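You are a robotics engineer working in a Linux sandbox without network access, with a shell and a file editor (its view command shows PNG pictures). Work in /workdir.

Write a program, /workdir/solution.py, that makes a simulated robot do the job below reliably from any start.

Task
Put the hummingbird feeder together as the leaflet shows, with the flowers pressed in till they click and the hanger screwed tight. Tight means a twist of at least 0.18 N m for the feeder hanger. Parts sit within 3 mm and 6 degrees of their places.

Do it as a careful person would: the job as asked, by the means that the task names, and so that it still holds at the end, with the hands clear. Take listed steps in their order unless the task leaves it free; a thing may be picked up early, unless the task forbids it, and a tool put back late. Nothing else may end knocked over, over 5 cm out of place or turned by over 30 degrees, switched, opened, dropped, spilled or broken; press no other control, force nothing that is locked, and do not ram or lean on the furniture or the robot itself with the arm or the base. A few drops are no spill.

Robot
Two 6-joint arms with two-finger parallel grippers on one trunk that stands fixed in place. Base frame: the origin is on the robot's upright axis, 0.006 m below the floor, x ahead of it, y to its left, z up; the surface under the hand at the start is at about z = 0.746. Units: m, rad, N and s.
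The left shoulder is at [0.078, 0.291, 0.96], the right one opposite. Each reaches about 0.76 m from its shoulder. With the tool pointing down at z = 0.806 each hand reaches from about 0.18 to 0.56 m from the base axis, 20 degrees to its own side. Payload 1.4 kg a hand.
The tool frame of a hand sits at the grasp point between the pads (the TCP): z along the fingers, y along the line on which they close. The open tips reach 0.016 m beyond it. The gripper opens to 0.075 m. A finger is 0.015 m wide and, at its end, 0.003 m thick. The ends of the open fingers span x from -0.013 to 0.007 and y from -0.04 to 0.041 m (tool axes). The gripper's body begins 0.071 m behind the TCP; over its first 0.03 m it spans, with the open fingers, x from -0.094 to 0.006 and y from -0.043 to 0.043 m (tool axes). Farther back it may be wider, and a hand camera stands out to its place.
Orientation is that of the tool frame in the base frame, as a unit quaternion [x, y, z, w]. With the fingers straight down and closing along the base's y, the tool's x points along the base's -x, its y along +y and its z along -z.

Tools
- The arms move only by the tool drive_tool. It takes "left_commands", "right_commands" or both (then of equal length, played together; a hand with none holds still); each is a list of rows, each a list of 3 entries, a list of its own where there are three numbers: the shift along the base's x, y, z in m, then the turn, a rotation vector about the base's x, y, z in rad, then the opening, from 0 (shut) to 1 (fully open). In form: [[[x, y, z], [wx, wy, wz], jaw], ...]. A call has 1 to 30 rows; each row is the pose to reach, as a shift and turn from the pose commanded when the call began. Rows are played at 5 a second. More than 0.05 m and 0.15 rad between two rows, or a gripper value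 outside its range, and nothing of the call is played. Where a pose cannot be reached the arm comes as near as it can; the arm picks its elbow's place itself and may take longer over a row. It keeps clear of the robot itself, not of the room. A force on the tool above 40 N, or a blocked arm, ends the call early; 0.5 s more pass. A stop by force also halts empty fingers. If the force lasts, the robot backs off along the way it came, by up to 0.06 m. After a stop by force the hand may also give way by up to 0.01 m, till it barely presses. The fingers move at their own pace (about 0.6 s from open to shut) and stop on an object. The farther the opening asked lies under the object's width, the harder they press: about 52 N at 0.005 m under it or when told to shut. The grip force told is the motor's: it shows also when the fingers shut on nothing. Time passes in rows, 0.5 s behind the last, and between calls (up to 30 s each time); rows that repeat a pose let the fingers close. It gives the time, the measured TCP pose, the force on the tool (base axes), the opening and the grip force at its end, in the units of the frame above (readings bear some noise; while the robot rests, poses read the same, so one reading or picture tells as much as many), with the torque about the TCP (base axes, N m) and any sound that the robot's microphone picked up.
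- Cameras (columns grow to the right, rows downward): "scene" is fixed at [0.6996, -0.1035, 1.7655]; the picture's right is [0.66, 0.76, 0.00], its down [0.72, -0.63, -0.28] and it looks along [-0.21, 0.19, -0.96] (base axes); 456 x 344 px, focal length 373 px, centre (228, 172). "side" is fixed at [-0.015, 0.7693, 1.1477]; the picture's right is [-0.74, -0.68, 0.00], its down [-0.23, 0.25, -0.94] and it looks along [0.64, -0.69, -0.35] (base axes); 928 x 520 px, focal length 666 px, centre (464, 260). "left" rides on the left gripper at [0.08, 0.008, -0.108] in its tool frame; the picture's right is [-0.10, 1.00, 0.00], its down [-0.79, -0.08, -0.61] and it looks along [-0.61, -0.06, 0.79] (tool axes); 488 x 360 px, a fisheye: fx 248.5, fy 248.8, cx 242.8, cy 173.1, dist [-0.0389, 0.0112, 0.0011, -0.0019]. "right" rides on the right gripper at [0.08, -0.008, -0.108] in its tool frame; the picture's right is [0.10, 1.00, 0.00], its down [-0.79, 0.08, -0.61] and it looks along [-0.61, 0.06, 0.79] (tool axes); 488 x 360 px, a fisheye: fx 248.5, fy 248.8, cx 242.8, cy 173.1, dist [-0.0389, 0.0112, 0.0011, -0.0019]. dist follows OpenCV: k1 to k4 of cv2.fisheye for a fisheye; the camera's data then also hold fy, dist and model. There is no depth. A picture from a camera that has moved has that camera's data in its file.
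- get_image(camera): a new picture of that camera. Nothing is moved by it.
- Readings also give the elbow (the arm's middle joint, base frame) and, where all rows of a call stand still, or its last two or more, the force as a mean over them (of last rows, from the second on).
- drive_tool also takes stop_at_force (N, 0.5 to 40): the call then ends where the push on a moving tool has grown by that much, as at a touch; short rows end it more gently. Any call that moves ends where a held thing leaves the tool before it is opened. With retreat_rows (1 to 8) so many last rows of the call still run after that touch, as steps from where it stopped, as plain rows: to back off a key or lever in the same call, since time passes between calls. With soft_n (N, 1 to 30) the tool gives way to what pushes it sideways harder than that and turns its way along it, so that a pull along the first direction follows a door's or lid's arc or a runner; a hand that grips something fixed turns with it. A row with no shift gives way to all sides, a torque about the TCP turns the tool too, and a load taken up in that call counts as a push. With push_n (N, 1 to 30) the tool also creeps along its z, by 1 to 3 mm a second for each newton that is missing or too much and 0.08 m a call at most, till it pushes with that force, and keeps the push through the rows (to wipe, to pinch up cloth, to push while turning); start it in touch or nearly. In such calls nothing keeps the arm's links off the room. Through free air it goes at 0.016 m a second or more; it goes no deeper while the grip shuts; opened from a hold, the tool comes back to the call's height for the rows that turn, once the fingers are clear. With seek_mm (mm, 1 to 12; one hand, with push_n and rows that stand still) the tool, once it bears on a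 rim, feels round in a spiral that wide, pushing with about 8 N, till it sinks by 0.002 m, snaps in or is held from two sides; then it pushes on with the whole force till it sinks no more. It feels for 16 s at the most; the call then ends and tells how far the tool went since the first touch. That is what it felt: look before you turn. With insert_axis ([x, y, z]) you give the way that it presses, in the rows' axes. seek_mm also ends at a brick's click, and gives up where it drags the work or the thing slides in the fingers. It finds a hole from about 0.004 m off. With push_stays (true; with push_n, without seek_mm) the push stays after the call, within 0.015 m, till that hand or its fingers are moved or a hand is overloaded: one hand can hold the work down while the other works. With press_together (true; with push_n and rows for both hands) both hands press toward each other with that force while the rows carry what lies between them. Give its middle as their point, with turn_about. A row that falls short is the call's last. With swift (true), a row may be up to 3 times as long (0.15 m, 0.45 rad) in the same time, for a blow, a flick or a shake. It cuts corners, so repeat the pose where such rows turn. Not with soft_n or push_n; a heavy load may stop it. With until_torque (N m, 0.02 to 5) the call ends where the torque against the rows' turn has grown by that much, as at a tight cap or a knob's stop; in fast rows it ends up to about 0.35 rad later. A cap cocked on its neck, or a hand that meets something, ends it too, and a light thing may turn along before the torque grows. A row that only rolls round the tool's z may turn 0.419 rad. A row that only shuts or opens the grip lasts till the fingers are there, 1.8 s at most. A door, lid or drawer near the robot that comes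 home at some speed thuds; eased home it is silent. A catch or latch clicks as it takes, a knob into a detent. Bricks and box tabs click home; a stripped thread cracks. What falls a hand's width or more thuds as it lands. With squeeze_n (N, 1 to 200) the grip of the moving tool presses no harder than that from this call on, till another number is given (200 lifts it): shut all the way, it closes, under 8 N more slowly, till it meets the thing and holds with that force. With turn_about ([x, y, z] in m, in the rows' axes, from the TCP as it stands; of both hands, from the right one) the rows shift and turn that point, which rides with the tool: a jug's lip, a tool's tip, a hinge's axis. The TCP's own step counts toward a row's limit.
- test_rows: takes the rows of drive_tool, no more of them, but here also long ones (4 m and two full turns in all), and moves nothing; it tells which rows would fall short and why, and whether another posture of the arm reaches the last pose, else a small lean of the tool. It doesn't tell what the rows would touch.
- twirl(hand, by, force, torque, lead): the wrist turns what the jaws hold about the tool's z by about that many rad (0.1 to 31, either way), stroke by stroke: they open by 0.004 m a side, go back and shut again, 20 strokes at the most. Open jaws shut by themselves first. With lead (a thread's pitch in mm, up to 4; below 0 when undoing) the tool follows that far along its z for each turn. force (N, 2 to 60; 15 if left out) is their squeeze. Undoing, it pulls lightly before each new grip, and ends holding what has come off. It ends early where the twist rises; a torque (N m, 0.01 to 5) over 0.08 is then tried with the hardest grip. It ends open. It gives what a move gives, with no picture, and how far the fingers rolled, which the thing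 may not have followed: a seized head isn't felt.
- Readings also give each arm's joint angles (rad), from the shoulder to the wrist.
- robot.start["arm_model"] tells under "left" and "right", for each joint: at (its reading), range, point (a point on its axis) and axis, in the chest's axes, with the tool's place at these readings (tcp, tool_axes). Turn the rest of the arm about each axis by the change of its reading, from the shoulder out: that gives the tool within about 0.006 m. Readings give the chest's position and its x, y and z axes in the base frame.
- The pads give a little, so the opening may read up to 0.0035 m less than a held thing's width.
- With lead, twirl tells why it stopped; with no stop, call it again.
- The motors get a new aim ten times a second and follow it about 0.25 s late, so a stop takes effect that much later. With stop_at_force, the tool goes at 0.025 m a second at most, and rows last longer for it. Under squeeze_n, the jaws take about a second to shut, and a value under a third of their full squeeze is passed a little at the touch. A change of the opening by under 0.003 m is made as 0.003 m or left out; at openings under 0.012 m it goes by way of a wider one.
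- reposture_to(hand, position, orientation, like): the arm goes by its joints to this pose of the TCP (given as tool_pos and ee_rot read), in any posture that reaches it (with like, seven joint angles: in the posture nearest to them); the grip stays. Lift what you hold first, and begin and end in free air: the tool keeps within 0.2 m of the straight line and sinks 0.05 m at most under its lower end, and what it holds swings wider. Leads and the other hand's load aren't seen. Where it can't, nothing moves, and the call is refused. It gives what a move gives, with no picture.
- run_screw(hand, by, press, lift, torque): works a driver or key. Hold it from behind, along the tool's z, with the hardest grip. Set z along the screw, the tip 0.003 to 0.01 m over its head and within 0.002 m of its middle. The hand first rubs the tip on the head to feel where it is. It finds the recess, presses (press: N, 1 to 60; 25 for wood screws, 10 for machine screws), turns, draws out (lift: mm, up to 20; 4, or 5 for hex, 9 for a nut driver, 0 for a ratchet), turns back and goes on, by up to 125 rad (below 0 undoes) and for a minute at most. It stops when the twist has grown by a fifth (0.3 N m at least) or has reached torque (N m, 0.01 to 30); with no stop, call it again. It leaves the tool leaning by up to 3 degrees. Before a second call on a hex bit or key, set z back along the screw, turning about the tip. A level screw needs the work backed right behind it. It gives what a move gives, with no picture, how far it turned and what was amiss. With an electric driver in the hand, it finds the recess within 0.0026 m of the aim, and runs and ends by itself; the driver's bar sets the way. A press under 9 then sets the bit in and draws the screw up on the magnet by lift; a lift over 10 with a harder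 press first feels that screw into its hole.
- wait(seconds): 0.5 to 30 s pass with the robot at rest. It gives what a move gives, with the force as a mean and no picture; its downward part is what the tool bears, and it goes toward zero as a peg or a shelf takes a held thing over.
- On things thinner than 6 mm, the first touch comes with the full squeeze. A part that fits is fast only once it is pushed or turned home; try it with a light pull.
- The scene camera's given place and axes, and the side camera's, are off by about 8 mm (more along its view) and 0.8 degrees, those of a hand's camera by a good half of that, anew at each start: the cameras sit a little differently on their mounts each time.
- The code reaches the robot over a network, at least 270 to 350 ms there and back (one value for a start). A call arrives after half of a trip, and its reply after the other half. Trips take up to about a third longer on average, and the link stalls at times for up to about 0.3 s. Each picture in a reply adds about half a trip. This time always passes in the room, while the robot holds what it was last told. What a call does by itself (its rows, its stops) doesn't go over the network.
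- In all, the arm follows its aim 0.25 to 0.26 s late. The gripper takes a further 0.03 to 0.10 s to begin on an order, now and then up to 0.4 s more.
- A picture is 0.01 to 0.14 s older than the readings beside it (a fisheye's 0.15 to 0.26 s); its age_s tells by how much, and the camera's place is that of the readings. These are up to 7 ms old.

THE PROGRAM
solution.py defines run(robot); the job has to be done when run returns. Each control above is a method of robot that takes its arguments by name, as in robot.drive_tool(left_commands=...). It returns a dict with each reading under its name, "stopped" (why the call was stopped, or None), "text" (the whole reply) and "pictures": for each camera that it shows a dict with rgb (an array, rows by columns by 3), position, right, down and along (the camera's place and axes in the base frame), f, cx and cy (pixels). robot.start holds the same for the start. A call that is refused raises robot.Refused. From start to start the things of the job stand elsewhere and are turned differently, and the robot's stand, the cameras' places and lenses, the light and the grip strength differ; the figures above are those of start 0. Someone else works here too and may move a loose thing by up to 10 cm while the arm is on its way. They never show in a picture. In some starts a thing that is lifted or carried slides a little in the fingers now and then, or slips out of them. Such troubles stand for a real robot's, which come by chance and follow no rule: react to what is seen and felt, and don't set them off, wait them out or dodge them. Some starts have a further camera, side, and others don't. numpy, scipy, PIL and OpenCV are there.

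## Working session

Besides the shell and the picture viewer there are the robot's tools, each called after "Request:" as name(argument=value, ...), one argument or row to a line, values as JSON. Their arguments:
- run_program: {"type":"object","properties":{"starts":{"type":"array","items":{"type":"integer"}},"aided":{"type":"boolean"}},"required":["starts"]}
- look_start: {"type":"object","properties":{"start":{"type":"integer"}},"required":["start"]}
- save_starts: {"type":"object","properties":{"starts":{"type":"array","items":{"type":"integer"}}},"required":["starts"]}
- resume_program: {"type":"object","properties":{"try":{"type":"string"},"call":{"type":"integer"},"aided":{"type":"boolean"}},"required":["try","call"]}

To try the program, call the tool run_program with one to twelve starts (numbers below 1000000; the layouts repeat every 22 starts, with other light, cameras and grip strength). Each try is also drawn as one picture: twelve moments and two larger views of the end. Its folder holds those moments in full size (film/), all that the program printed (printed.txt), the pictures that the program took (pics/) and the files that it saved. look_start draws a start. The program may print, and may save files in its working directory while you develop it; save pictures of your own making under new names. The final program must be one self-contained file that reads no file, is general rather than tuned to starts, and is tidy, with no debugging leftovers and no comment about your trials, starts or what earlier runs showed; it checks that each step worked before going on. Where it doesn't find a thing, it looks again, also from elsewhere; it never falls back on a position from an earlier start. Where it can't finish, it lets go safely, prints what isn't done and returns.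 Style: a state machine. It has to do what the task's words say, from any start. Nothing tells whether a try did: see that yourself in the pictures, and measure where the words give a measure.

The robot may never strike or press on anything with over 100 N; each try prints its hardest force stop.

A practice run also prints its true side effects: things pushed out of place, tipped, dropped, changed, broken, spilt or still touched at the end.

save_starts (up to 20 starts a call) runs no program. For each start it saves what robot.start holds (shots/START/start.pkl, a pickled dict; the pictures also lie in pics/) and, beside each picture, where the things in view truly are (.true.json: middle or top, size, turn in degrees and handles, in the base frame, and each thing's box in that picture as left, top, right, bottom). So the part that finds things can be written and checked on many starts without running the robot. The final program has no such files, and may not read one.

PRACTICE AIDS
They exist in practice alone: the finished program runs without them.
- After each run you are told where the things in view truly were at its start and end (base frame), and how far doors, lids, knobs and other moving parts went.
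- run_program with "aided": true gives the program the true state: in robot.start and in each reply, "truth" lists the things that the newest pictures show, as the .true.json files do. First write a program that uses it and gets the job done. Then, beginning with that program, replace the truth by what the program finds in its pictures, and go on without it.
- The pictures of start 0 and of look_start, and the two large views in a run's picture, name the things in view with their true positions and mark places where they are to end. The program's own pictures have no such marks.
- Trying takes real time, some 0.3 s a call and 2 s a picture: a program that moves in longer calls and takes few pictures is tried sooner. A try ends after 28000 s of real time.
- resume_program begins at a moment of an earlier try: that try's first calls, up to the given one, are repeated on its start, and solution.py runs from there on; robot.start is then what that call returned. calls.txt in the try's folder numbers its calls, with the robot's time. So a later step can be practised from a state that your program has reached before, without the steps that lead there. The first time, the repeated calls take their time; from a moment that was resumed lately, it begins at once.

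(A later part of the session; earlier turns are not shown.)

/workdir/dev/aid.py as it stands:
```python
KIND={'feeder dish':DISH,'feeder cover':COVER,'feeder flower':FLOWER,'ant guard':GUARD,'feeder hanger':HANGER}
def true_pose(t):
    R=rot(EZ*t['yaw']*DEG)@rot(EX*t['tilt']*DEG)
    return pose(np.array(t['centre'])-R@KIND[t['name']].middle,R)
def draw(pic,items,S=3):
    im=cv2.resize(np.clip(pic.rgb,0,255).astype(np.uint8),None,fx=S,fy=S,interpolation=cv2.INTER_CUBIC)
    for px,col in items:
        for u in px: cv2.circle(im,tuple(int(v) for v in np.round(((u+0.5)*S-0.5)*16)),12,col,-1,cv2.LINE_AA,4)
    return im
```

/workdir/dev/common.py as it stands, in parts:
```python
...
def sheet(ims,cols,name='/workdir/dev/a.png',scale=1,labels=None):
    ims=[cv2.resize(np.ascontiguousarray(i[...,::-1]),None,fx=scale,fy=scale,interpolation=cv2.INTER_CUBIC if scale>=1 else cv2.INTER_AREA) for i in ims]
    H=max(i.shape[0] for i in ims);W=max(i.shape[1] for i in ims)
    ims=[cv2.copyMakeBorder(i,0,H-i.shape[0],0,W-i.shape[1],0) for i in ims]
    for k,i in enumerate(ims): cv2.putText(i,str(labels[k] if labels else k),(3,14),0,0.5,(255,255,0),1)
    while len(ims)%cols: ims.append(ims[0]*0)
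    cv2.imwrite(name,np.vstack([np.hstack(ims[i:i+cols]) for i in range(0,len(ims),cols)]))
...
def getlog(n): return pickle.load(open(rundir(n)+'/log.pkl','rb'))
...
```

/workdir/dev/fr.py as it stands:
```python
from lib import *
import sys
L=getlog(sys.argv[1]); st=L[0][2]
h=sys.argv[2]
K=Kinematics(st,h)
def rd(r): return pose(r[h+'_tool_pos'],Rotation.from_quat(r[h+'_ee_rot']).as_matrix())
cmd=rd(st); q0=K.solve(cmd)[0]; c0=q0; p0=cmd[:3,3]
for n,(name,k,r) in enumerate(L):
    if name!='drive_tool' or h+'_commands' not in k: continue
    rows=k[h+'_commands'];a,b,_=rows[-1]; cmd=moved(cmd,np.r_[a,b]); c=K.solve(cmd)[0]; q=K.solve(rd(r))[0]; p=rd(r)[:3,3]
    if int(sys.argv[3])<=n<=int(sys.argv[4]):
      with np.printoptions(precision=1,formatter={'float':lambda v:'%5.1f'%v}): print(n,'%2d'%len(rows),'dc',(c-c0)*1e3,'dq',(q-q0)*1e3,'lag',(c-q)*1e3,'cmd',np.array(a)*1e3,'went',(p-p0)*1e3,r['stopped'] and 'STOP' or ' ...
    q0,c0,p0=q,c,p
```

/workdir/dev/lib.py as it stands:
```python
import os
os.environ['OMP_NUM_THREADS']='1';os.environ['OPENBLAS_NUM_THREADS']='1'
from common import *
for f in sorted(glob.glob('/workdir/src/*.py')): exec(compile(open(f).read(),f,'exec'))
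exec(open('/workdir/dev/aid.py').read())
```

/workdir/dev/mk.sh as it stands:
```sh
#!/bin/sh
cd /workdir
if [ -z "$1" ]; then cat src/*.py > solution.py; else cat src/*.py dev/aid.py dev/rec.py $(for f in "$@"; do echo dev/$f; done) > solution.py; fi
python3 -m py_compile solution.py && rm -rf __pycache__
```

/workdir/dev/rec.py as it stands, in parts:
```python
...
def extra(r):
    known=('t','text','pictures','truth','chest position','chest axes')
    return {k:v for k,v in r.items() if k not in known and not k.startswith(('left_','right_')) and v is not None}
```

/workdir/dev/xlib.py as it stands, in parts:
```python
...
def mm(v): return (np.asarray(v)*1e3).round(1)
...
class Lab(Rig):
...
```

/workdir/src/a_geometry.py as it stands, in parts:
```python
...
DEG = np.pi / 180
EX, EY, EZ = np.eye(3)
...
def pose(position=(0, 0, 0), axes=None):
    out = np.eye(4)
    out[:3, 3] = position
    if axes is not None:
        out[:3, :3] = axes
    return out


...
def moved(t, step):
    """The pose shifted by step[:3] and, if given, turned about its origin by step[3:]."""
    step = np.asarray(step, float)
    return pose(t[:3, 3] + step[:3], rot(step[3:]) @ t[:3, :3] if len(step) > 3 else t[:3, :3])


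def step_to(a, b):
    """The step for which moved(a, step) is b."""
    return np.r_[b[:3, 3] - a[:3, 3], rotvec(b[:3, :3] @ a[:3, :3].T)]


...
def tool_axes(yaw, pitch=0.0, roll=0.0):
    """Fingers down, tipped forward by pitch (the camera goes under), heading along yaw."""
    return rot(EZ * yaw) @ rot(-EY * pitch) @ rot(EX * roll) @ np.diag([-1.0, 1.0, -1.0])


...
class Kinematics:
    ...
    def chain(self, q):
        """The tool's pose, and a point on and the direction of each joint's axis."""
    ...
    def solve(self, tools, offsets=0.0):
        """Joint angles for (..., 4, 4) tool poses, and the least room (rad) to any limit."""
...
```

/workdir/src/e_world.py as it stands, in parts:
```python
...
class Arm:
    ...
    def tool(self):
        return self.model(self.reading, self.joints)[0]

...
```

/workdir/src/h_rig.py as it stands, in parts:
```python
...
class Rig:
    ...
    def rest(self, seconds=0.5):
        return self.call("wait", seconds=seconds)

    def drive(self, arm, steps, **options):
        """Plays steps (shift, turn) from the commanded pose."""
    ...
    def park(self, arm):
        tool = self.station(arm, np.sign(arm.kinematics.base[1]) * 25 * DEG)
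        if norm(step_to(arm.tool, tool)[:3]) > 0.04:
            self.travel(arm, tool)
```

```bash
cd /workdir; sed -i "s/not k.startswith(('left_','right_')) and/not k.startswith(('left_','right_')) and 'allow' not in k and/" dev/rec.py; f(){ grep -v -e nudge -e ' see' $1 | sed -E "s/\{\"(left|right) joints allow[^]]*\],?/{/" | cut -c1-200; }; f runs/007_start16/o.txt | tail -n +5 | head -60; cd dev; python3 fr.py 007_start1 right 108 131
```

```text
31 before dish true [487.  82. 775.] tilt 0 yaw 23.0 est-true [ 0.   0.3 -0.6] tilt 0.0 [-0.2  0.4 -0.7] [0.2 0.1 0. ]
32 gripped 9.9 51.0 {}
34 lifted dish true [478.  85. 779.] tilt 2 yaw 23.0 est-true [ 0.8  1.2 -0.7] tilt 2.4 [-0.1 -0.5 -1.4] 9.9
37 down [ 0.6 -1.2  1.4] [-0.1 -0.7  0. ] [0.4 0.1 0.2] {}
38 released {}
40 put dish true [371. 118. 775.] tilt 0 yaw 23.0 est-true [ 0.3  0.5 -0.6] tilt 0.0
48 before cover true [515. 315. 750.] tilt 0 yaw 15.0 est-true [ 0.8  0.4 -0.4] tilt 0.0 [ 0.2 -0.7 -0.1] [ 0.1 -0.2  0. ]
49 gripped 30.9 51.3 {}
51 lifted cover true [511. 315. 772.] tilt 1 yaw 15.0 est-true [ 0.   0.5 -0.4] tilt 0.8 [-1.3  0.9 -2.3] 30.9
53 cover true [376. 117. 884.] tilt 0 yaw -17.0 est-true [ 0.2  0.8 -0.4] tilt 0.7 dish true [371. 118. 775.] tilt 0 yaw 23.0 est-true [ 0.2  0.4 -0.6] tilt 0.0
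56 cover true [371. 118. 842.] tilt 0 yaw -17.0 est-true [ 0.2  0.4 -0.5] tilt 0.5 dish true [371. 118. 775.] tilt 0 yaw 23.0 est-true [ 0.4  0.2 -0.6] tilt 0.0
62 cover true [370. 119. 836.] tilt 0 yaw -17.0 est-true [ 0.8  1.6 -0.3] tilt 0.2 dish true [371. 118. 775.] tilt 0 yaw 23.0 est-true [ 0.4  0.2 -0.6] tilt 0.0
64 76 [ 0.2 -0.5  1.3] [0.1 0.2 0.1] [ 0.2 -0.5 -1.3] {} cover true [371. 117. 828.] tilt 0 yaw -17.0 est-true [ 0.6  0.7 -1.3] tilt 0.2 dish true [371. 118. 775.] tilt 0 yaw 23.0 est-true [ 0.4  0.2 
66 70 [-0.2 -0.7  0.4] [-0.1 -0.4  0.1] [-0.1 -0.6 -0.6] {} cover true [371. 117. 821.] tilt 0 yaw -17.0 est-true [ 0.3  0.5 -1.1] tilt 0.4 dish true [371. 118. 775.] tilt 0 yaw 23.0 est-true [ 0.4  0
68 66 [-0.6 -0.2 -1.1] [ 0.1  0.2 -0.1] [ 0.4 -0.3  0.3] {} cover true [370. 117. 815.] tilt 0 yaw -17.0 est-true [ 0.7  1.  -0.7] tilt 0.2 dish true [371. 118. 775.] tilt 0 yaw 23.0 est-true [ 0.4  0
70 62 [-0.5 -0.5 -0.4] [ 0.3  0.3 -0.1] [ 0.4  0.2 -0.4] {} cover true [370. 117. 812.] tilt 1 yaw -17.0 est-true [ 0.8  0.8 -0.9] tilt 0.4 dish true [371. 118. 775.] tilt 0 yaw 23.0 est-true [ 0.4  0
72 58 [-0.1 -1.   0.6] [-0.  -0.2 -0.1] [ 1.5 -0.7 -0.6] {} cover true [371. 117. 809.] tilt 0 yaw -17.0 est-true [ 0.4  0.2 -1. ] tilt 0.2 dish true [371. 118. 775.] tilt 0 yaw 23.0 est-true [ 0.4  0
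74 54 [-0.3  0.4 -0.1] [-0.3 -0.4  0. ] [ 1.1 -0.4 -0.2] {} cover true [371. 118. 804.] tilt 0 yaw -17.0 est-true [ 0.2  0.6 -0.6] tilt 0.5 dish true [371. 118. 775.] tilt 0 yaw 23.0 est-true [ 0.4  0
76 48 [-0.7  1.6 -0.8] [0.3 0.3 0.1] [ 0.3  0.3 -0.8] {} cover true [370. 119. 797.] tilt 1 yaw -17.0 est-true [ 0.6  0.9 -0.4] tilt 0.4 dish true [370. 118. 775.] tilt 0 yaw 23.0 est-true [ 1.4  0.2 
78 38 [ 0.8 -0.4  0.9] [-0.1  0.   0.1] [-0.1  0.4 -0.8] {} cover true [372. 117. 790.] tilt 0 yaw -17.0 est-true [ 0.2  0.8 -1.7] tilt 0.1 dish true [371. 117. 775.] tilt 0 yaw 23.0 est-true [ 0.4  1
80 28 [ 1.7 -0.5  0.4] [-0.2 -0.2  0. ] [-0.5 -0.3  0.2] {} cover true [373. 117. 779.] tilt 0 yaw -17.0 est-true [ 0.1  0.7 -1.1] tilt 0.3 dish true [372. 117. 775.] tilt 0 yaw 23.0 est-true [-0.6  1
82 22 [0.5 0.8 0.7] [-0.  -0.1  0.2] [ 0.3  0.5 -0.6] {} cover true [371. 118. 773.] tilt 0 yaw -17.0 est-true [ 0.9  1.  -0.9] tilt 0.1 dish true [372. 117. 775.] tilt 0 yaw 23.0 est-true [-0.6  1.2 
84 19 [ 0.3 -0.3  3.3] [-0.1 -0.1  0. ] [-0.1  0.3  2.1] {} cover true [372. 117. 773.] tilt 0 yaw -17.0 est-true [-0.3  0.9 -1.3] tilt 0.2 dish true [372. 117. 775.] tilt 0 yaw 23.0 est-true [-0.6  1
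85 released {}
87 cover true [372. 117. 773.] tilt 0 yaw -17.0 est-true [ 0.3  1.3 -0.5] tilt 0.1 dish true [372. 117. 775.] tilt 0 yaw 23.0 est-true [ 0.9  0.7 -0.6] tilt 0.0 [-0.3  0.8 23. ]
95 before flower true [ 313. -227.  746.] tilt 0 yaw 6.0 est-true [ 0.1  0.1 -0.6] tilt 0.0 [-0.  -0.2  1.1] [0.  0.4 0. ]
96 gripped 22.3 50.8 {}
98 lifted flower true [ 314. -228.  776.] tilt 1 yaw 6.0 est-true [-0.8  0.1 -1.2] tilt 0.1 [ 0.5 -0.6 -0.3] 22.3
123 flower true [328. 102. 781.] tilt 0 yaw 45.0 est-true [1.3 1.2 0.5] tilt 0.2 cover true [372. 117. 773.] tilt 0 yaw -17.0 est-true [ 0.5  0.8 -0.2] tilt 0.1
125 -3 [1.  0.5 1.9] [ 0.2  0.  -0.1] [0.2 0.2 0.4] {} flower true [330. 103. 781.] tilt 0 yaw 45.0 est-true [0.9 1.  0.6] tilt 0.2
127 -8 [ 1.7  1.7 -1.3] [ 0.6 -0.3 -0.1] [-1.7  0.2  5.2] {} flower true [330. 104. 779.] tilt 1 yaw 45.0 est-true [ 1.7  1.3 -0.5] tilt 0.7
128 push 5 181.5 [ 1.9  1.6 -1.2] [ 0.6 -0.3 -0.1] [-0.47 -0.93  5.69] {}
129 push 10 183.6 [ 1.9  1.7 -1.5] [ 0.7 -0.4 -0.1] [-1.15 -1.47  8.85] {}
130 push 15 185.7 [  2.2   2.7 -11.5] [ 1.  -0.5 -0.1] [-1.42 -1.98  8.32] { 'heard': 'snap'}
131 push 20 187.7 [  5.1   6.1 -12.1] [ 1.9 -1.1 -0.1] [-2.37 -3.66 14.68] {}
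132 push 28 189.8 [ 28.3  39.7 -13. ] [ 9.4 -6.3 -0.1] [-2.87 -3.97 17.86] { 'heard': 'pop'}
133 flower true [358. 146. 770.] tilt 7 yaw 44.0 est-true [ 2.  -0.2 -2.4] tilt 11.3 cover true [402. 159. 773.] tilt 0 yaw -20.0 est-true [-29.5 -41.2  -0.2] tilt 0.1
134 released {}
136 flower true [345. 134. 770.] tilt 0 yaw 49.0 est-true [15.  11.8 -2.4] tilt 11.3 [ 54.2  -0.  -12. ]
142 before flower true [ 377. -167.  746.] tilt 0 yaw 53.0 est-true [-0.4  0.2 -0.4] tilt 0.0 [ 0.3  0.3 -0.4] [-0.  -0.  -0.3]
143 gripped 22.1 51.0 {}
145 lifted flower true [ 372. -168.  746.] tilt 0 yaw 68.0 est-true [ 1.  -0.1 23.3] tilt 0.7 [-0.4  0.  -0.7] 0.0
160 flower true [385.  24. 770.] tilt 0 yaw 127.0 est-true [-13.9  48.3   8.6] tilt 0.3 cover true [392.  68. 773.] tilt 0 yaw 45.0 est-true [-19.9  50.   -0.2] tilt 0.1
162 -3 [-1.5 -1.1 -1.7] [ 0.1  0.2 -0.1] [-0.6 -0.6  0.8] {} flower true [385.  24. 770.] tilt 0 yaw 127.0 est-true [-14.   47.9   8.1] tilt 0.2
164 -8 [ 1.7  2.2 -3.2] [ 0.2 -0.2 -0.2] [-1.  -1.2  0. ] {} flower true [386.  23. 770.] tilt 0 yaw 127.0 est-true [-11.6  52.3   6.5] tilt 0.2
166 flower true [387.  24. 770.] tilt 0 yaw 126.0 est-true [-10.6  54.6  -3.7] tilt 7.0 cover true [395.  68. 773.] tilt 0 yaw 45.0 est-true [-22.9  50.   -0.2] tilt 0.1
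167 released {}
169 flower true [383.   7. 770.] tilt 0 yaw 129.0 est-true [-6.4 71.5 -3.7] tilt 7.0 [  8.2  -0.2 -13.4]
180 before flower true [ 680. -274.  746.] tilt 0 yaw 143.0 est-true [ 1.8 -0.3 -0.2] tilt 0.0 [-0.6  0.2  0. ] [ 0.   0.4 -0. ]
181 gripped 22.3 51.6 {}
183 lifted flower true [ 678. -272.  766.] tilt 2 yaw 143.0 est-true [ 1.4 -3.   0.7] tilt 0.6 [-0.8 -0.3  0. ] 22.3
198 flower true [344. 153. 783.] tilt 1 yaw -162.0 est-true [ 4.5  2.  -0.4] tilt 0.4 cover true [409.  41. 773.] tilt 0 yaw 47.0 est-true [-36.7  76.9  -0.2] tilt 0.1
200 -3 [ 1.2 -0.2 -0.9] [ 0.3  0.1 -0.2] [0.7 0.6 0.1] {} flower true [344. 152. 779.] tilt 1 yaw -163.0 est-true [ 4.6  1.9 -0. ] tilt 0.3
202 -8 [ 0.5  0.1 -9.5] [ 0.1 -0.1 -0.2] [-0.9 -1.7  1.3] {} flower true [344. 152. 771.] tilt 1 yaw -163.0 est-true [ 3.9  2.1 -0.6] tilt 0.1
204 flower true [350. 162. 746.] tilt 11 yaw -165.0 est-true [ 3.   1.2 -1.5] tilt 11.6 cover true [409.  41. 773.] tilt 0 yaw 47.0 est-true [-36.7  76.9  -0.2] tilt 0.1
205 released {'stopped': 'stopped in row 1 (right hand): the force on the tool passed its limit at 41 N (the readings are from after the stop); the commanded pose is now the measured one', "right join
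207 flower true [334. 128. 746.] tilt 180 yaw 104.0 est-true [19.  35.2 -1.5] tilt 11.6 [ 14.1  -0.9 -35.2]
108  9 dc [346.8 542.0 -542.9 337.0 139.5 163.0] dq [350.3 525.8 -540.0 334.5 133.0 154.8] lag [ -3.2  13.7 -16.1  10.7   1.8   4.3] cmd [-73.4 135.8 -97.5] went [-74.1 137.8 -90.2] 
110  7 dc [  1.9  55.0  29.1 -38.5  14.2   7.8] dq [ -0.1  61.0  16.9 -30.6  16.3   8.9] lag [ -1.2   7.8  -3.9   2.8  -0.3   3.2] cmd [ -3.6  -7.5 -32.3] went [ -1.7  -6.9 -32.0] 
112  1 dc [  1.6   0.1  17.0 -17.9  -0.0  -0.0] dq [  1.0   2.3   9.0 -11.3   0.4   0.9] lag [ -0.6   5.6   4.1  -3.8  -0.7   2.4] cmd [ -1.6  -0.9  -3.9] went [ -0.8  -0.4  -3.0] 
113  1 dc [  0.0  -9.0   8.2  -5.6  -9.0  -0.0] dq [ -1.1  -1.1  11.4  -8.7  -5.7   0.1] lag [  0.5  -2.3   0.9  -0.7  -3.9   2.2] cmd [ -1.3   0.7   2.2] went [ -1.3  -1.2  -2.2] 
114  1 dc [  0.0  -1.7 -11.3   9.4  12.0  -0.0] dq [  0.1  -0.7  -0.7   1.5   4.4  -0.8] lag [  0.4  -3.4  -9.7   7.2   3.6   3.0] cmd [  2.7   0.6   3.5] went [  0.6  -0.4   0.4] 
115  1 dc [ -5.9   0.0  -2.7   1.5   0.0   0.0] dq [ -4.4  -0.8   0.6   0.2  -0.9   0.3] lag [ -1.0  -2.5 -13.0   8.5   4.5   2.7] cmd [  2.7  -1.1   0.7] went [  1.6  -1.2   0.2] 
116  1 dc [  7.0   0.0  -3.3   1.2  -0.0  -0.0] dq [  4.0   1.5 -10.6   8.9   1.0   1.0] lag [  2.0  -4.0  -5.7   0.9   3.5   1.6] cmd [ -2.4   2.6   0.9] went [ -0.8   2.1   1.8] 
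118  1 dc [  1.3  -0.2  16.3 -17.5  -9.7  -7.4] dq [  2.0  -0.0   6.5 -14.5  -3.1  -4.6] lag [  1.3  -4.2   4.2  -2.1  -3.2  -1.1] cmd [ -2.4  -0.2  -3.6] went [ -0.4   1.7  -1.0] 
119  1 dc [  0.8  -0.1   2.3   9.7   9.8  11.0] dq [ -1.2  -1.3   8.7   5.3   3.4   6.3] lag [  3.3  -3.0  -2.3   2.3   3.2   3.6] cmd [ -1.0  -3.0  -1.2] went [ -1.5  -3.9  -2.2] 
120  1 dc [ -0.0   0.1 -14.6  -8.5  -9.6  -8.1] dq [  1.9  -0.6  -4.3  -8.9  -0.1  -4.5] lag [  1.4  -2.3 -12.5   2.7  -6.3  -0.0] cmd [  2.8   6.5   4.7] went [  1.4   3.5   2.0] 
121  1 dc [ -5.7   8.5  -1.8  13.3  -1.7   9.3] dq [ -1.4   1.2 -14.4  18.5  -1.9   6.3] lag [ -2.9   5.0   0.1  -2.5  -6.1   2.9] cmd [ -0.3  -4.3  -4.2] went [  0.3   0.3   2.5] 
122  1 dc [ -0.0   0.1  20.0 -17.8   0.0 -10.0] dq [ -2.2   0.1  26.3 -26.2  -1.8  -6.4] lag [ -0.7   5.1  -6.2   6.0  -4.3  -0.7] cmd [ -1.1  -2.6  -4.8] went [ -0.7  -3.0  -6.0] 
123  2 dc [ -0.3   9.3  -8.4   0.1   2.4   3.0] dq [ -0.1   2.7  -2.6  -0.0  -0.0  -0.1] lag [ -0.9  11.7 -11.9   6.1  -1.8   2.3] cmd [  1.1   1.0  -2.0] went [  0.3   0.4  -0.5] 
125  4 dc [ -0.1  16.0  -0.7 -14.2   2.5   3.2] dq [  2.5  20.9 -11.2  -2.1   1.5   1.3] lag [ -3.5   6.8  -1.5  -6.0  -0.8   4.2] cmd [  0.8   0.7  -6.5] went [ -0.3   1.4  -6.5] 
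127  6 dc [  0.0   0.0   0.0   0.0   0.0   0.0] dq [ -2.3   5.5   1.1 -17.4   1.0   1.2] lag [ -1.2   1.3  -2.6  11.4  -1.8   3.0] cmd [  0.0   0.0   0.0] went [  2.6   1.7  -1.9] 
128  6 dc [  0.0   0.0   0.0   0.0   0.0   0.0] dq [  1.3   7.2  -1.0 -28.4  -2.0  -0.9] lag [ -2.5  -5.9  -1.6  39.8   0.2   4.0] cmd [  0.0   0.0   0.0] went [  2.4   5.4  -1.4] 
129  6 dc [  0.0   0.0   0.0   0.0   0.0   0.0] dq [  0.5   4.6   6.8 -40.0   4.9   4.9] lag [ -3.0 -10.5  -8.4  79.8  -4.7  -0.9] cmd [  0.0   0.0   0.0] went [  3.7   5.0  -1.5] 
130  6 dc [  0.0   0.0   0.0   0.0   0.0   0.0] dq [ -0.4  15.3  -3.7 -73.5  -2.0  -0.7] lag [ -2.6 -25.8  -4.6 153.2  -2.8  -0.2] cmd [  0.0   0.0   0.0] went [  8.5  13.2  -0.7] 
131  6 dc [  0.0   0.0   0.0   0.0   0.0   0.0] dq [  0.2  34.5 -15.4 -123.6   0.1   1.2] lag [ -2.9 -60.3  10.8 276.9  -2.8  -1.4] cmd [  0.0   0.0   0.0] went [ 14.7  22.8  -0.9] 
```

```bash
cd /workdir/dev && cat > show.py <<'E'
from common import *
import sys
L=getlog(sys.argv[1]); cols=int(sys.argv[2]); scale=float(sys.argv[3]); ims=[];lab=[]
for a in sys.argv[4:]:
    if '-' in a: ns=[(n,) for n in range(int(a.split('-')[0]),min(int(a.split('-')[1])+1,len(L)))]
    else: ns=[tuple(map(int,a.split(',')))]
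    for n in ns:
        if L[n[0]][0]!='get_image': continue
        c=L[n[0]][1]['camera']; im=L[n[0]][2]['pictures'][c]['rgb']
        if len(n)>1: _,x,y,r=n; im=im[max(y-r,0):y+r,max(x-r,0):x+r]
        elif c=='side': im=cv2.resize(im,(488,273),interpolation=cv2.INTER_AREA)
        ims.append(im); lab.append(f'{n[0]} {c}')
sheet(ims,cols,scale=scale,labels=lab)
E
python3 show.py 007_start1 4 1 54 61 86 94 97 99 101 103 105 111 117 132
```

```text
(no output)
```

View /workdir/dev/a.png

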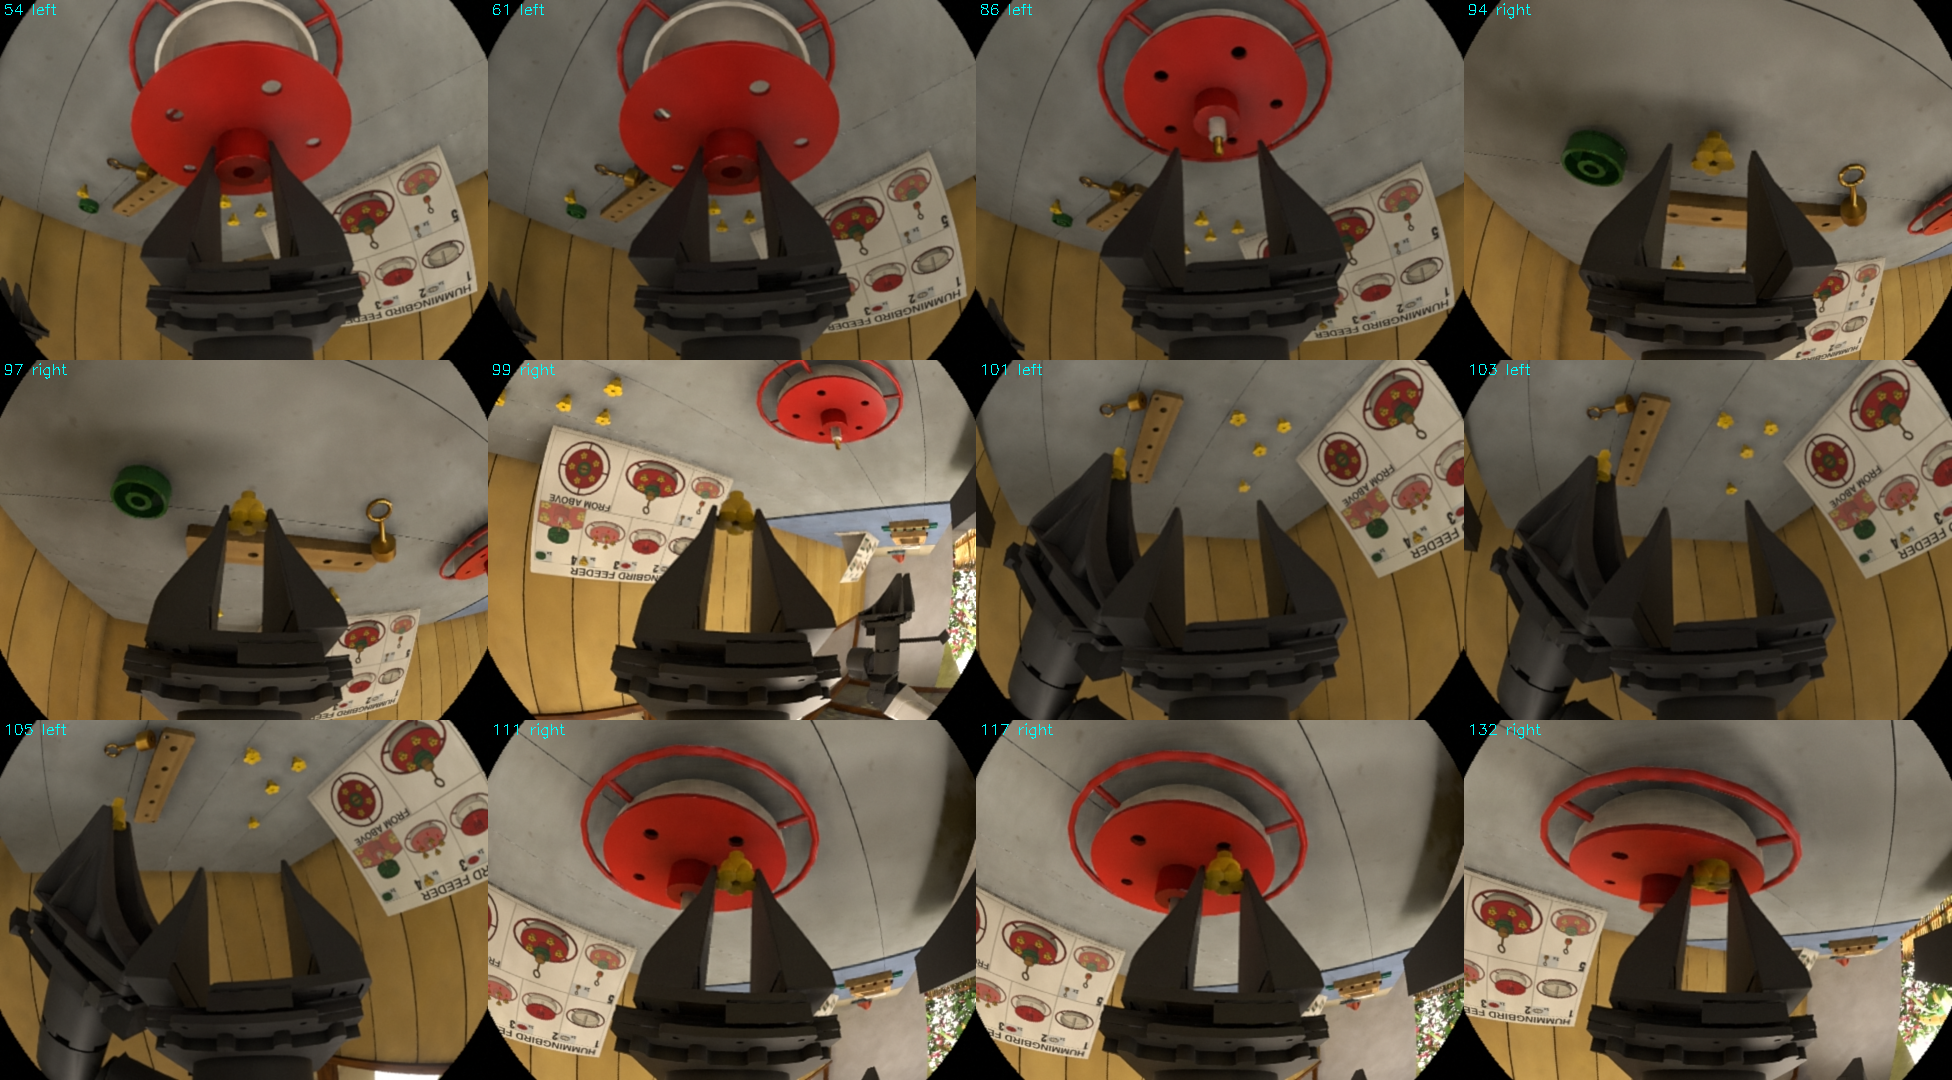

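```bash
cd /workdir/dev && python3 show.py 007_start1 4 6 94,248,155,40 97,248,155,40 111,248,150,40 117,248,150,40 124,248,150,40 126,248,150,40 132,248,150,40 86,240,120,40 && python3 -c "
from common import *
L=getlog('007_start16')
for n in (143,144): print(L[n][1],L[n][2]['text'])
for s in (1,8,16):
  L=getlog('007_start%d'%s)
  for n,l in enumerate(L):
    if l[2].get('heard') or l[2].get('stopped'): print(s,n,l[2].get('heard'),l[2].get('stopped'))
"; cd ..;  f(){ grep -v -e nudge -e ' see' $1 | sed -E "s/\{\"(left|right) joints allow[^]]*\],?/{/" | cut -c1-170; }; f runs/007_start8/o.txt | tail -n +15 | head -34
```

```text
{'right_commands': [[[0.0, 0.0, 0.0], [0.0, 0.0, 0.0], 0.0], [[0.0, 0.0, 0.0], [0.0, 0.0, 0.0], 0.0]], 'squeeze_n': 200} t: 204.9
left_tool_pos: [0.2768, 0.3728, 0.9609]
left_ee_rot: [-0.213, 0.972, -0.007, 0.1]
left_wrist_force: [1.1, 0.2, 0.2]
left_mean force: [0.39, -0.08, 0.24]
left_moment: [0.0, -0.01, 0.01]
left_grip_width: 0.0469
left_grasp_force: 0.0
left_joint angles: [-0.37, -0.178, 0.0, 2.047, 1.077, 1.525, 0.065]
left_elbow: [0.0349, 0.2899, 1.2201]
right_tool_pos: [0.3754, -0.1706, 0.7598]
right_ee_rot: [-0.218, 0.965, 0.042, 0.139]
right_wrist_force: [0.0, 0.1, 1.1]
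right_mean force: [0.11, -0.03, 0.81]
right_moment: [0.0, -0.01, 0.01]
right_grip_width: 0.0221
right_grasp_force: 51.0
right_joint angles: [0.379, 0.503, 0.0, 2.154, 0.195, 1.532, -0.061]
right_elbow: [0.197, -0.2458, 1.1909]
right joints allow a turn about the tool's z of: [2.094, -2.094]
chest position: [0.0001, 0.0001, 0.96]
chest axes: [[1.0, 0.0, 0.0], [0.0, 1.0, 0.0], [0.0, 0.0, 1.0]]
{'right_commands': [[[4.740750718318365e-05, -1.2807147778404193e-05, 0.010051379728719945], [2.442157779774437e-05, 5.6879554857092023e-05, -2.975223371348631e-06], 0.0], [[9.481501436642281e-05, -2.5614295556808386e-05, 0.02010275945743989], [4.884315559546234e-05, 0.00011375910971419069, -5.950446742710769e-06], 0.0], [[0.00014222252154960646, -3.842144333521258e-05, 0.030154139186159834], [7.326473339319591e-05, 0.00017063866457129895, -8.925670114025628e-06], 0.0]]} t: 206.6
left_tool_pos: [0.2768, 0.3728, 0.9609]
left_ee_rot: [-0.213, 0.972, -0.007, 0.1]
left_wrist_force: [0.5, -1.3, 0.1]
left_moment: [-0.03, -0.01, -0.02]
left_grip_width: 0.0469
left_grasp_force: 0.0
left_joint angles: [-0.37, -0.178, 0.0, 2.047, 1.077, 1.525, 0.065]
left_elbow: [0.0349, 0.2899, 1.2201]
right_tool_pos: [0.372, -0.1718, 0.7844]
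right_ee_rot: [-0.218, 0.966, 0.04, 0.133]
right_wrist_force: [-0.4, 0.0, -0.7]
right_moment: [0.04, 0.01, -0.03]
right_grip_width: 0.0
right_grasp_force: 37.7
right_joint angles: [0.379, 0.429, 0.0, 2.135, 0.302, 1.532, -0.061]
right_elbow: [0.181, -0.2519, 1.2]
right joints allow a turn about the tool's z of: [2.094, -2.094]
chest position: [0.0001, 0.0001, 0.96]
chest axes: [[1.0, 0.0, 0.0], [0.0, 1.0, 0.0], [0.0, 0.0, 1.0]]
stopped in row 3 (right hand): the held thing left the tool; the commanded pose is now the measured one
1 128 snap None
8 137 snap None
16 130 snap None
16 132 pop None
16 144 None stopped in row 3 (right hand): the held thing left the tool; the commanded pose is now the measured one
16 205 None stopped in row 1 (right hand): the force on the tool passed its limit at 41 N (the readings are from after the stop); the commanded pose is now the measured one
61 cover true [369. 122. 840.] tilt 0 yaw -126.0 est-true [-0.3  0.  -0.1] tilt 0.3 dish true [369. 122. 772.] tilt 0 yaw 60.0 est-true [ 1.1 -0.5  0. ] tilt 0.0
63 cover true [370. 121. 833.] tilt 0 yaw -126.0 est-true [ 0.   0.6 -0.3] tilt 0.1 dish true [369. 122. 772.] tilt 0 yaw 60.0 est-true [ 1.1 -0.5  0. ] tilt 0.0
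65 76 [-0.9  0.1  0.4] [-0.2 -0.2 -0.3] [-0.1 -0.5 -0.2] {} cover true [369. 122. 824.] tilt 0 yaw -126.0 est-true [ 0.2 -0.4 -0.5] tilt 0.3 dish true [369. 122. 772.] ti
67 70 [-0.1  1.  -1.1] [0.5 0.2 0.2] [ 0.   0.1 -0.3] {} cover true [369. 122. 817.] tilt 1 yaw -126.0 est-true [ 0.9  0.6 -1.1] tilt 0.5 dish true [369. 122. 772.] tilt 
69 66 [ 1.9 -0.4  0.7] [-0.1 -0.2 -0. ] [ 0.7 -0.7 -1.2] {} cover true [371. 120. 814.] tilt 0 yaw -126.0 est-true [ 1.   1.1 -0.3] tilt 0.3 dish true [369. 122. 772.] ti
71 62 [-1.2  0.6 -1.5] [ 0.4 -0.  -0.1] [-1.9  1.1 -1.4] {} cover true [369. 122. 808.] tilt 1 yaw -126.0 est-true [-0.1  0.2 -0.4] tilt 0.4 dish true [369. 122. 772.] ti
73 58 [-1.1 -0.7  0.3] [-0.   0.3 -0.3] [0.4 0.9 0.3] {} cover true [369. 121. 806.] tilt 1 yaw -126.0 est-true [-0.2 -0.2 -0.7] tilt 0.3 dish true [369. 121. 772.] tilt 
75 54 [ 0.2 -0.8 -0.8] [-0.2 -0.1  0.1] [-0.4  0.5 -0.6] {} cover true [370. 120. 801.] tilt 0 yaw -126.0 est-true [ 0.3  0.7 -0.8] tilt 0.2 dish true [370. 121. 772.] ti
77 48 [ 0.3 -0.3  2.4] [-0.2 -0.1  0.1] [-1.6  0.5 -0.2] {} cover true [370. 121. 798.] tilt 0 yaw -126.0 est-true [ 0.3  0.2 -0.6] tilt 0.2 dish true [370. 121. 772.] ti
79 38 [ 0.7 -0.1 -0.2] [-0.   0.1  0.1] [ 0.6 -0.1 -0.6] {} cover true [370. 121. 786.] tilt 0 yaw -126.0 est-true [ 0.7  0.5 -1.2] tilt 0.1 dish true [370. 121. 772.] ti
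81 28 [-0.   0.7  0.2] [-0.1  0.   0.1] [ 0.3  0.3 -1.5] {} cover true [369. 121. 776.] tilt 0 yaw -126.0 est-true [ 1.   1.2 -0.7] tilt 0.2 dish true [370. 121. 772.] ti
83 22 [0.4 0.2 0.7] [ 0.  -0.3  0.1] [-0.1 -0.1 -0.6] {} cover true [370. 121. 771.] tilt 0 yaw -126.0 est-true [ 0.6  0.8 -1.2] tilt 0.3 dish true [370. 121. 772.] tilt 
85 19 [ 0.5 -0.9  3.3] [-0.1 -0.3 -0.2] [0.3 0.1 2.6] {} cover true [371. 120. 771.] tilt 0 yaw -126.0 est-true [-0.3  0.6 -1.6] tilt 0.3 dish true [370. 121. 772.] tilt 
86 released {}
88 cover true [370. 118. 770.] tilt 0 yaw -126.0 est-true [-0.  -0.3 -0.2] tilt 0.1 dish true [370. 119. 772.] tilt 0 yaw 60.0 est-true [-0.  -0.7  0. ] tilt 0.0 [ 0.6  0
100 before flower true [ 452. -383.  743.] tilt 0 yaw -19.0 est-true [-0.1 -0.2  0.1] tilt 0.0 [-1.4 -1.9 -2.5] [-0.4  0.3 -0.4]
101 gripped 21.9 50.6 {}
103 lifted flower true [ 445. -382.  753.] tilt 9 yaw -20.0 est-true [-1.7 -3.4  0.7] tilt 1.9 [ 0.9  0.  -0.8] 21.9
128 flower true [340.  83. 781.] tilt 7 yaw 44.0 est-true [ 2.4 -1.8 -1. ] tilt 0.2 cover true [370. 118. 770.] tilt 0 yaw -126.0 est-true [-0.6 -0.1 -0. ] tilt 0.1
130 -3 [ 0.7  0.9 -0.2] [ 0.1  0.  -0.2] [-0.1  0.   0.6] {} flower true [341.  84. 778.] tilt 7 yaw 43.0 est-true [ 2.5 -1.5 -1.2] tilt 0.1
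132 -8 [ 1.8  2.5 -1.4] [ 0.5 -0.4 -0.1] [-0.9  0.3  4. ] {} flower true [342.  85. 777.] tilt 7 yaw 43.0 est-true [ 2.8 -0.8 -1.5] tilt 0.6
133 push 5 191.3 [ 1.6  2.6 -1.7] [ 0.5 -0.4 -0.1] [-0.7  -1.05  4.45] {}
134 push 10 193.4 [ 2.8  3.9 -1.9] [ 0.8 -0.8 -0.2] [-1.19 -2.07  8.02] {}
135 push 15 195.5 [ 8.3 10.9 -3.1] [ 2.4 -1.9 -0.1] [-2.13 -2.93 11.03] {}
136 push 20 197.6 [16.1 21.5 -4.7] [ 4.8 -3.5 -0.1] [-2.62 -3.76 14.39] {}
137 push 28 199.7 [ 27.   35.6 -17.7] [ 7.6 -5.8 -0.1] [-3.12 -3.91 17.35] { 'heard': 'snap'}
138 flower true [369. 122. 767.] tilt 0 yaw 41.0 est-true [ 2.9 -2.2 -7.3] tilt 9.5 cover true [397. 157. 770.] tilt 0 yaw -128.0 est-true [-27.6 -39.1  -0. ] tilt 0.1
139 released {}
141 flower true [363. 105. 767.] tilt 0 yaw 41.0 est-true [ 8.9 14.8 -7.3] tilt 9.5 [ 40.8  28.7 -17.1]
149 before flower true [ 577. -358.  743.] tilt 0 yaw -104.0 est-true [ 0.2 -1.6  0.2] tilt 0.0 [-0.1 -0.2 -0.7] [-0.1  0.1 -0.1]
150 gripped 22.0 50.6 {}
152 lifted flower true [ 575. -357.  763.] tilt 1 yaw -104.0 est-true [-0.6 -1.8  0.1] tilt 0.8 [ 1.8  0.3 -0.6] 22.0
167 flower true [327. 129. 777.] tilt 1 yaw -43.0 est-true [ 0.9  0.5 -0.6] tilt 0.3 cover true [396. 103. 770.] tilt 0 yaw -75.0 est-true [-26.1  14.4   0. ] tilt 0.1
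169 -3 [-0.3 -1.4 -2.3] [-0.4 -0.   0.1] [-0.2 -1.4 -0.1] {} flower true [326. 129. 775.] tilt 1 yaw -43.0 est-true [ 0.8  1.  -0.4] tilt 0.4
```

View /workdir/dev/a.png

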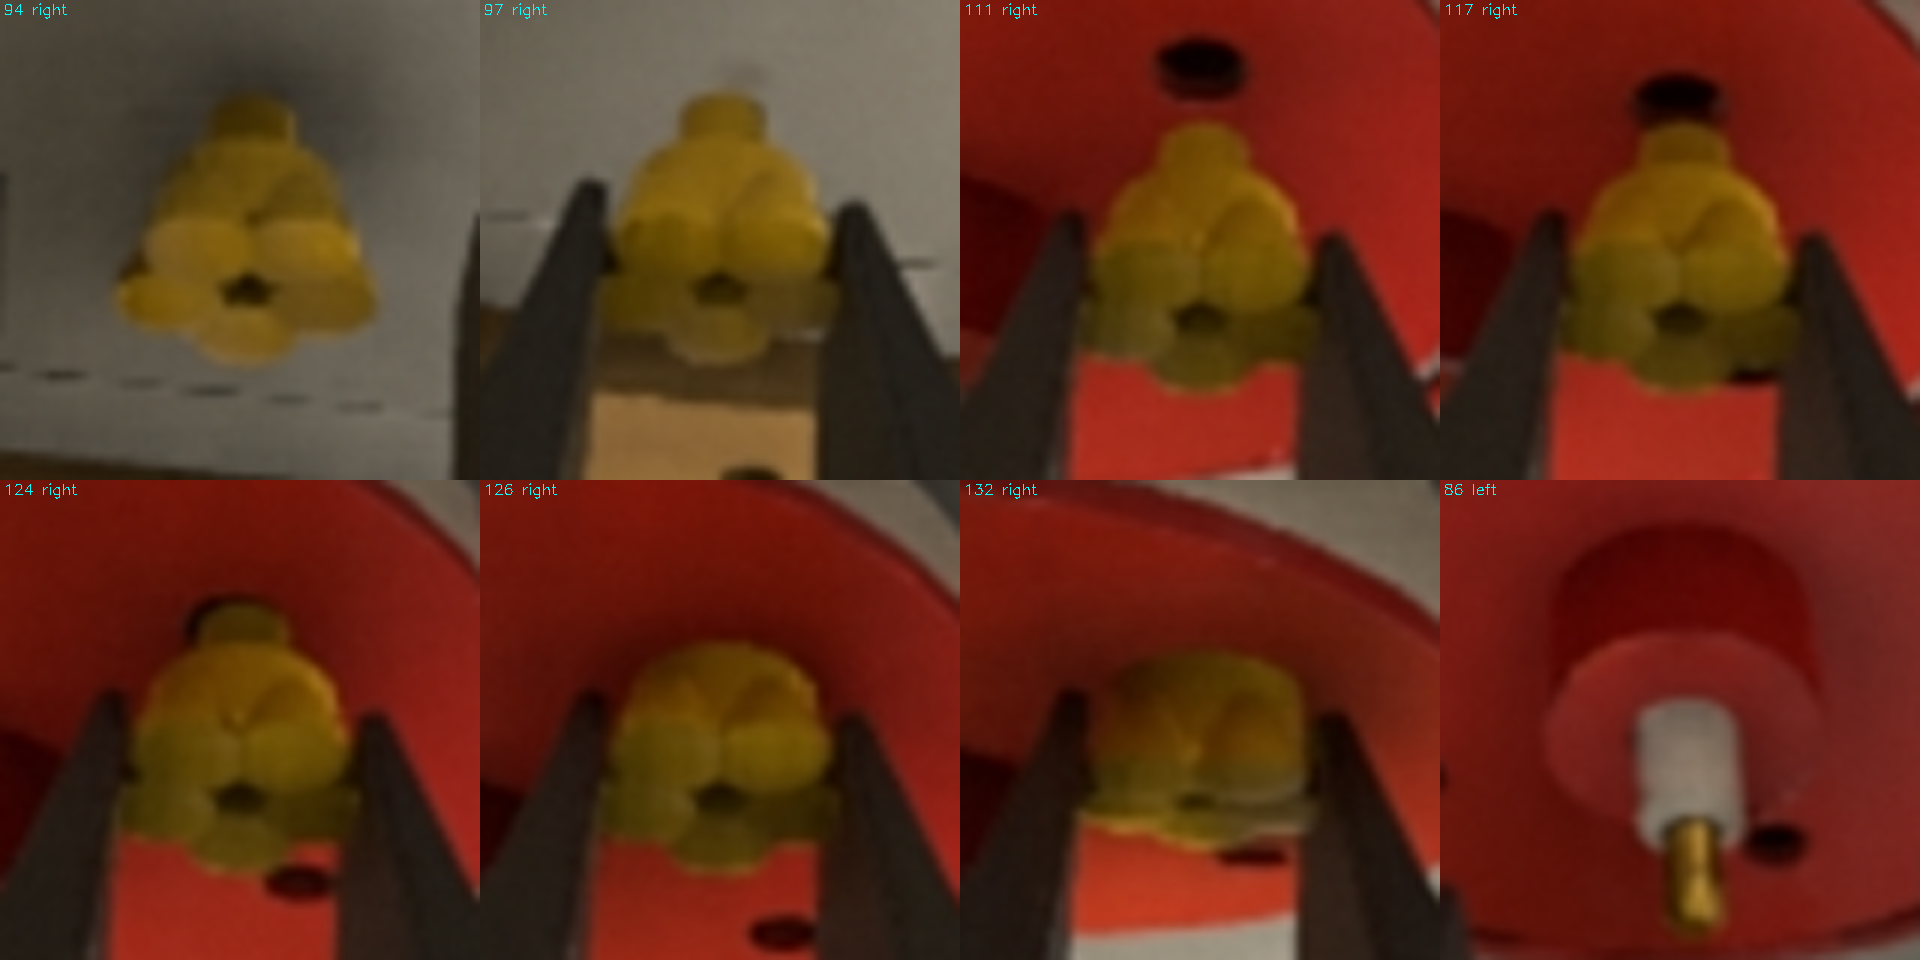

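```bash
cd /workdir
cat > dev/x2.py <<'E'
@recorded
def run(robot):
    s=Lab(robot); W=s.world; a=W.arms['left']; K=a.kinematics; s.park(W.arms['right'])
    mode={0.2884:0,0.3228:1,0.3121:2,0.2778:3}[robot.start['left_tool_pos'][0]]
    class C: pass
    c=C(); c.cmd=a.reading
    def to(qs,**k):
        Ts=[K.chain(q)[0] for q in qs]; r=s.drive(a,[step_to(c.cmd,T) for T in Ts],**k); c.cmd=Ts[-1]; c.q=qs[-1]; return r
    def go(T):
        q0=K.solve(c.cmd)[0]; q=K.solve(T)[0]; to(list(np.linspace(q0,q,16)[1:])+[q]*3); return q
    if mode<2:
        q=go(pose([.42,.25,.88] if mode==0 else [.6,.25,.88],tool_axes(0,(20 if mode==0 else 35)*DEG)))
        for j in (2,3,1,4,0):
            for d in [3]*9+[-3]*12+[3]*6:
                to([c.q+np.eye(6)[j]*d*1e-3])
            for d in (-30,30,-30,30):
                to(list(np.linspace(c.q,c.q+np.eye(6)[j]*d*1e-3,7)[1:]))
            s.rest()
    else:
        T=pose([.42,.25,.88] if mode==2 else [.6,.25,.88],tool_axes(0,(20 if mode==2 else 35)*DEG)); q=go(T)
        rng=np.random.default_rng(0)
        for i in range(14):
            q=go(moved(T,np.r_[rng.normal(size=3)*.015,0,0,0]))
            for rep in range(2):
                up=K.solve(moved(K.chain(q)[0],EZ*.012))[0]+np.array([10,0,-15,0,14,0])*1e-3*(i%2)
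                to([up,up,up]+list(np.linspace(up,q,7)[1:]))
            for rep in range(2):
                amp=np.array([6,12,14,10,10,10])*1e-3*np.array([1,1,-1,1,1,1])
                to([q+amp*k for k in (1.5,1.5,-1.3,-1.3,1.1,1.1,-.9,-.9,.7,.7,-.5,-.5,0)])
            s.rest(1)
E
dev/mk.sh xlib.py x2.py
```

```text
(no output)
```

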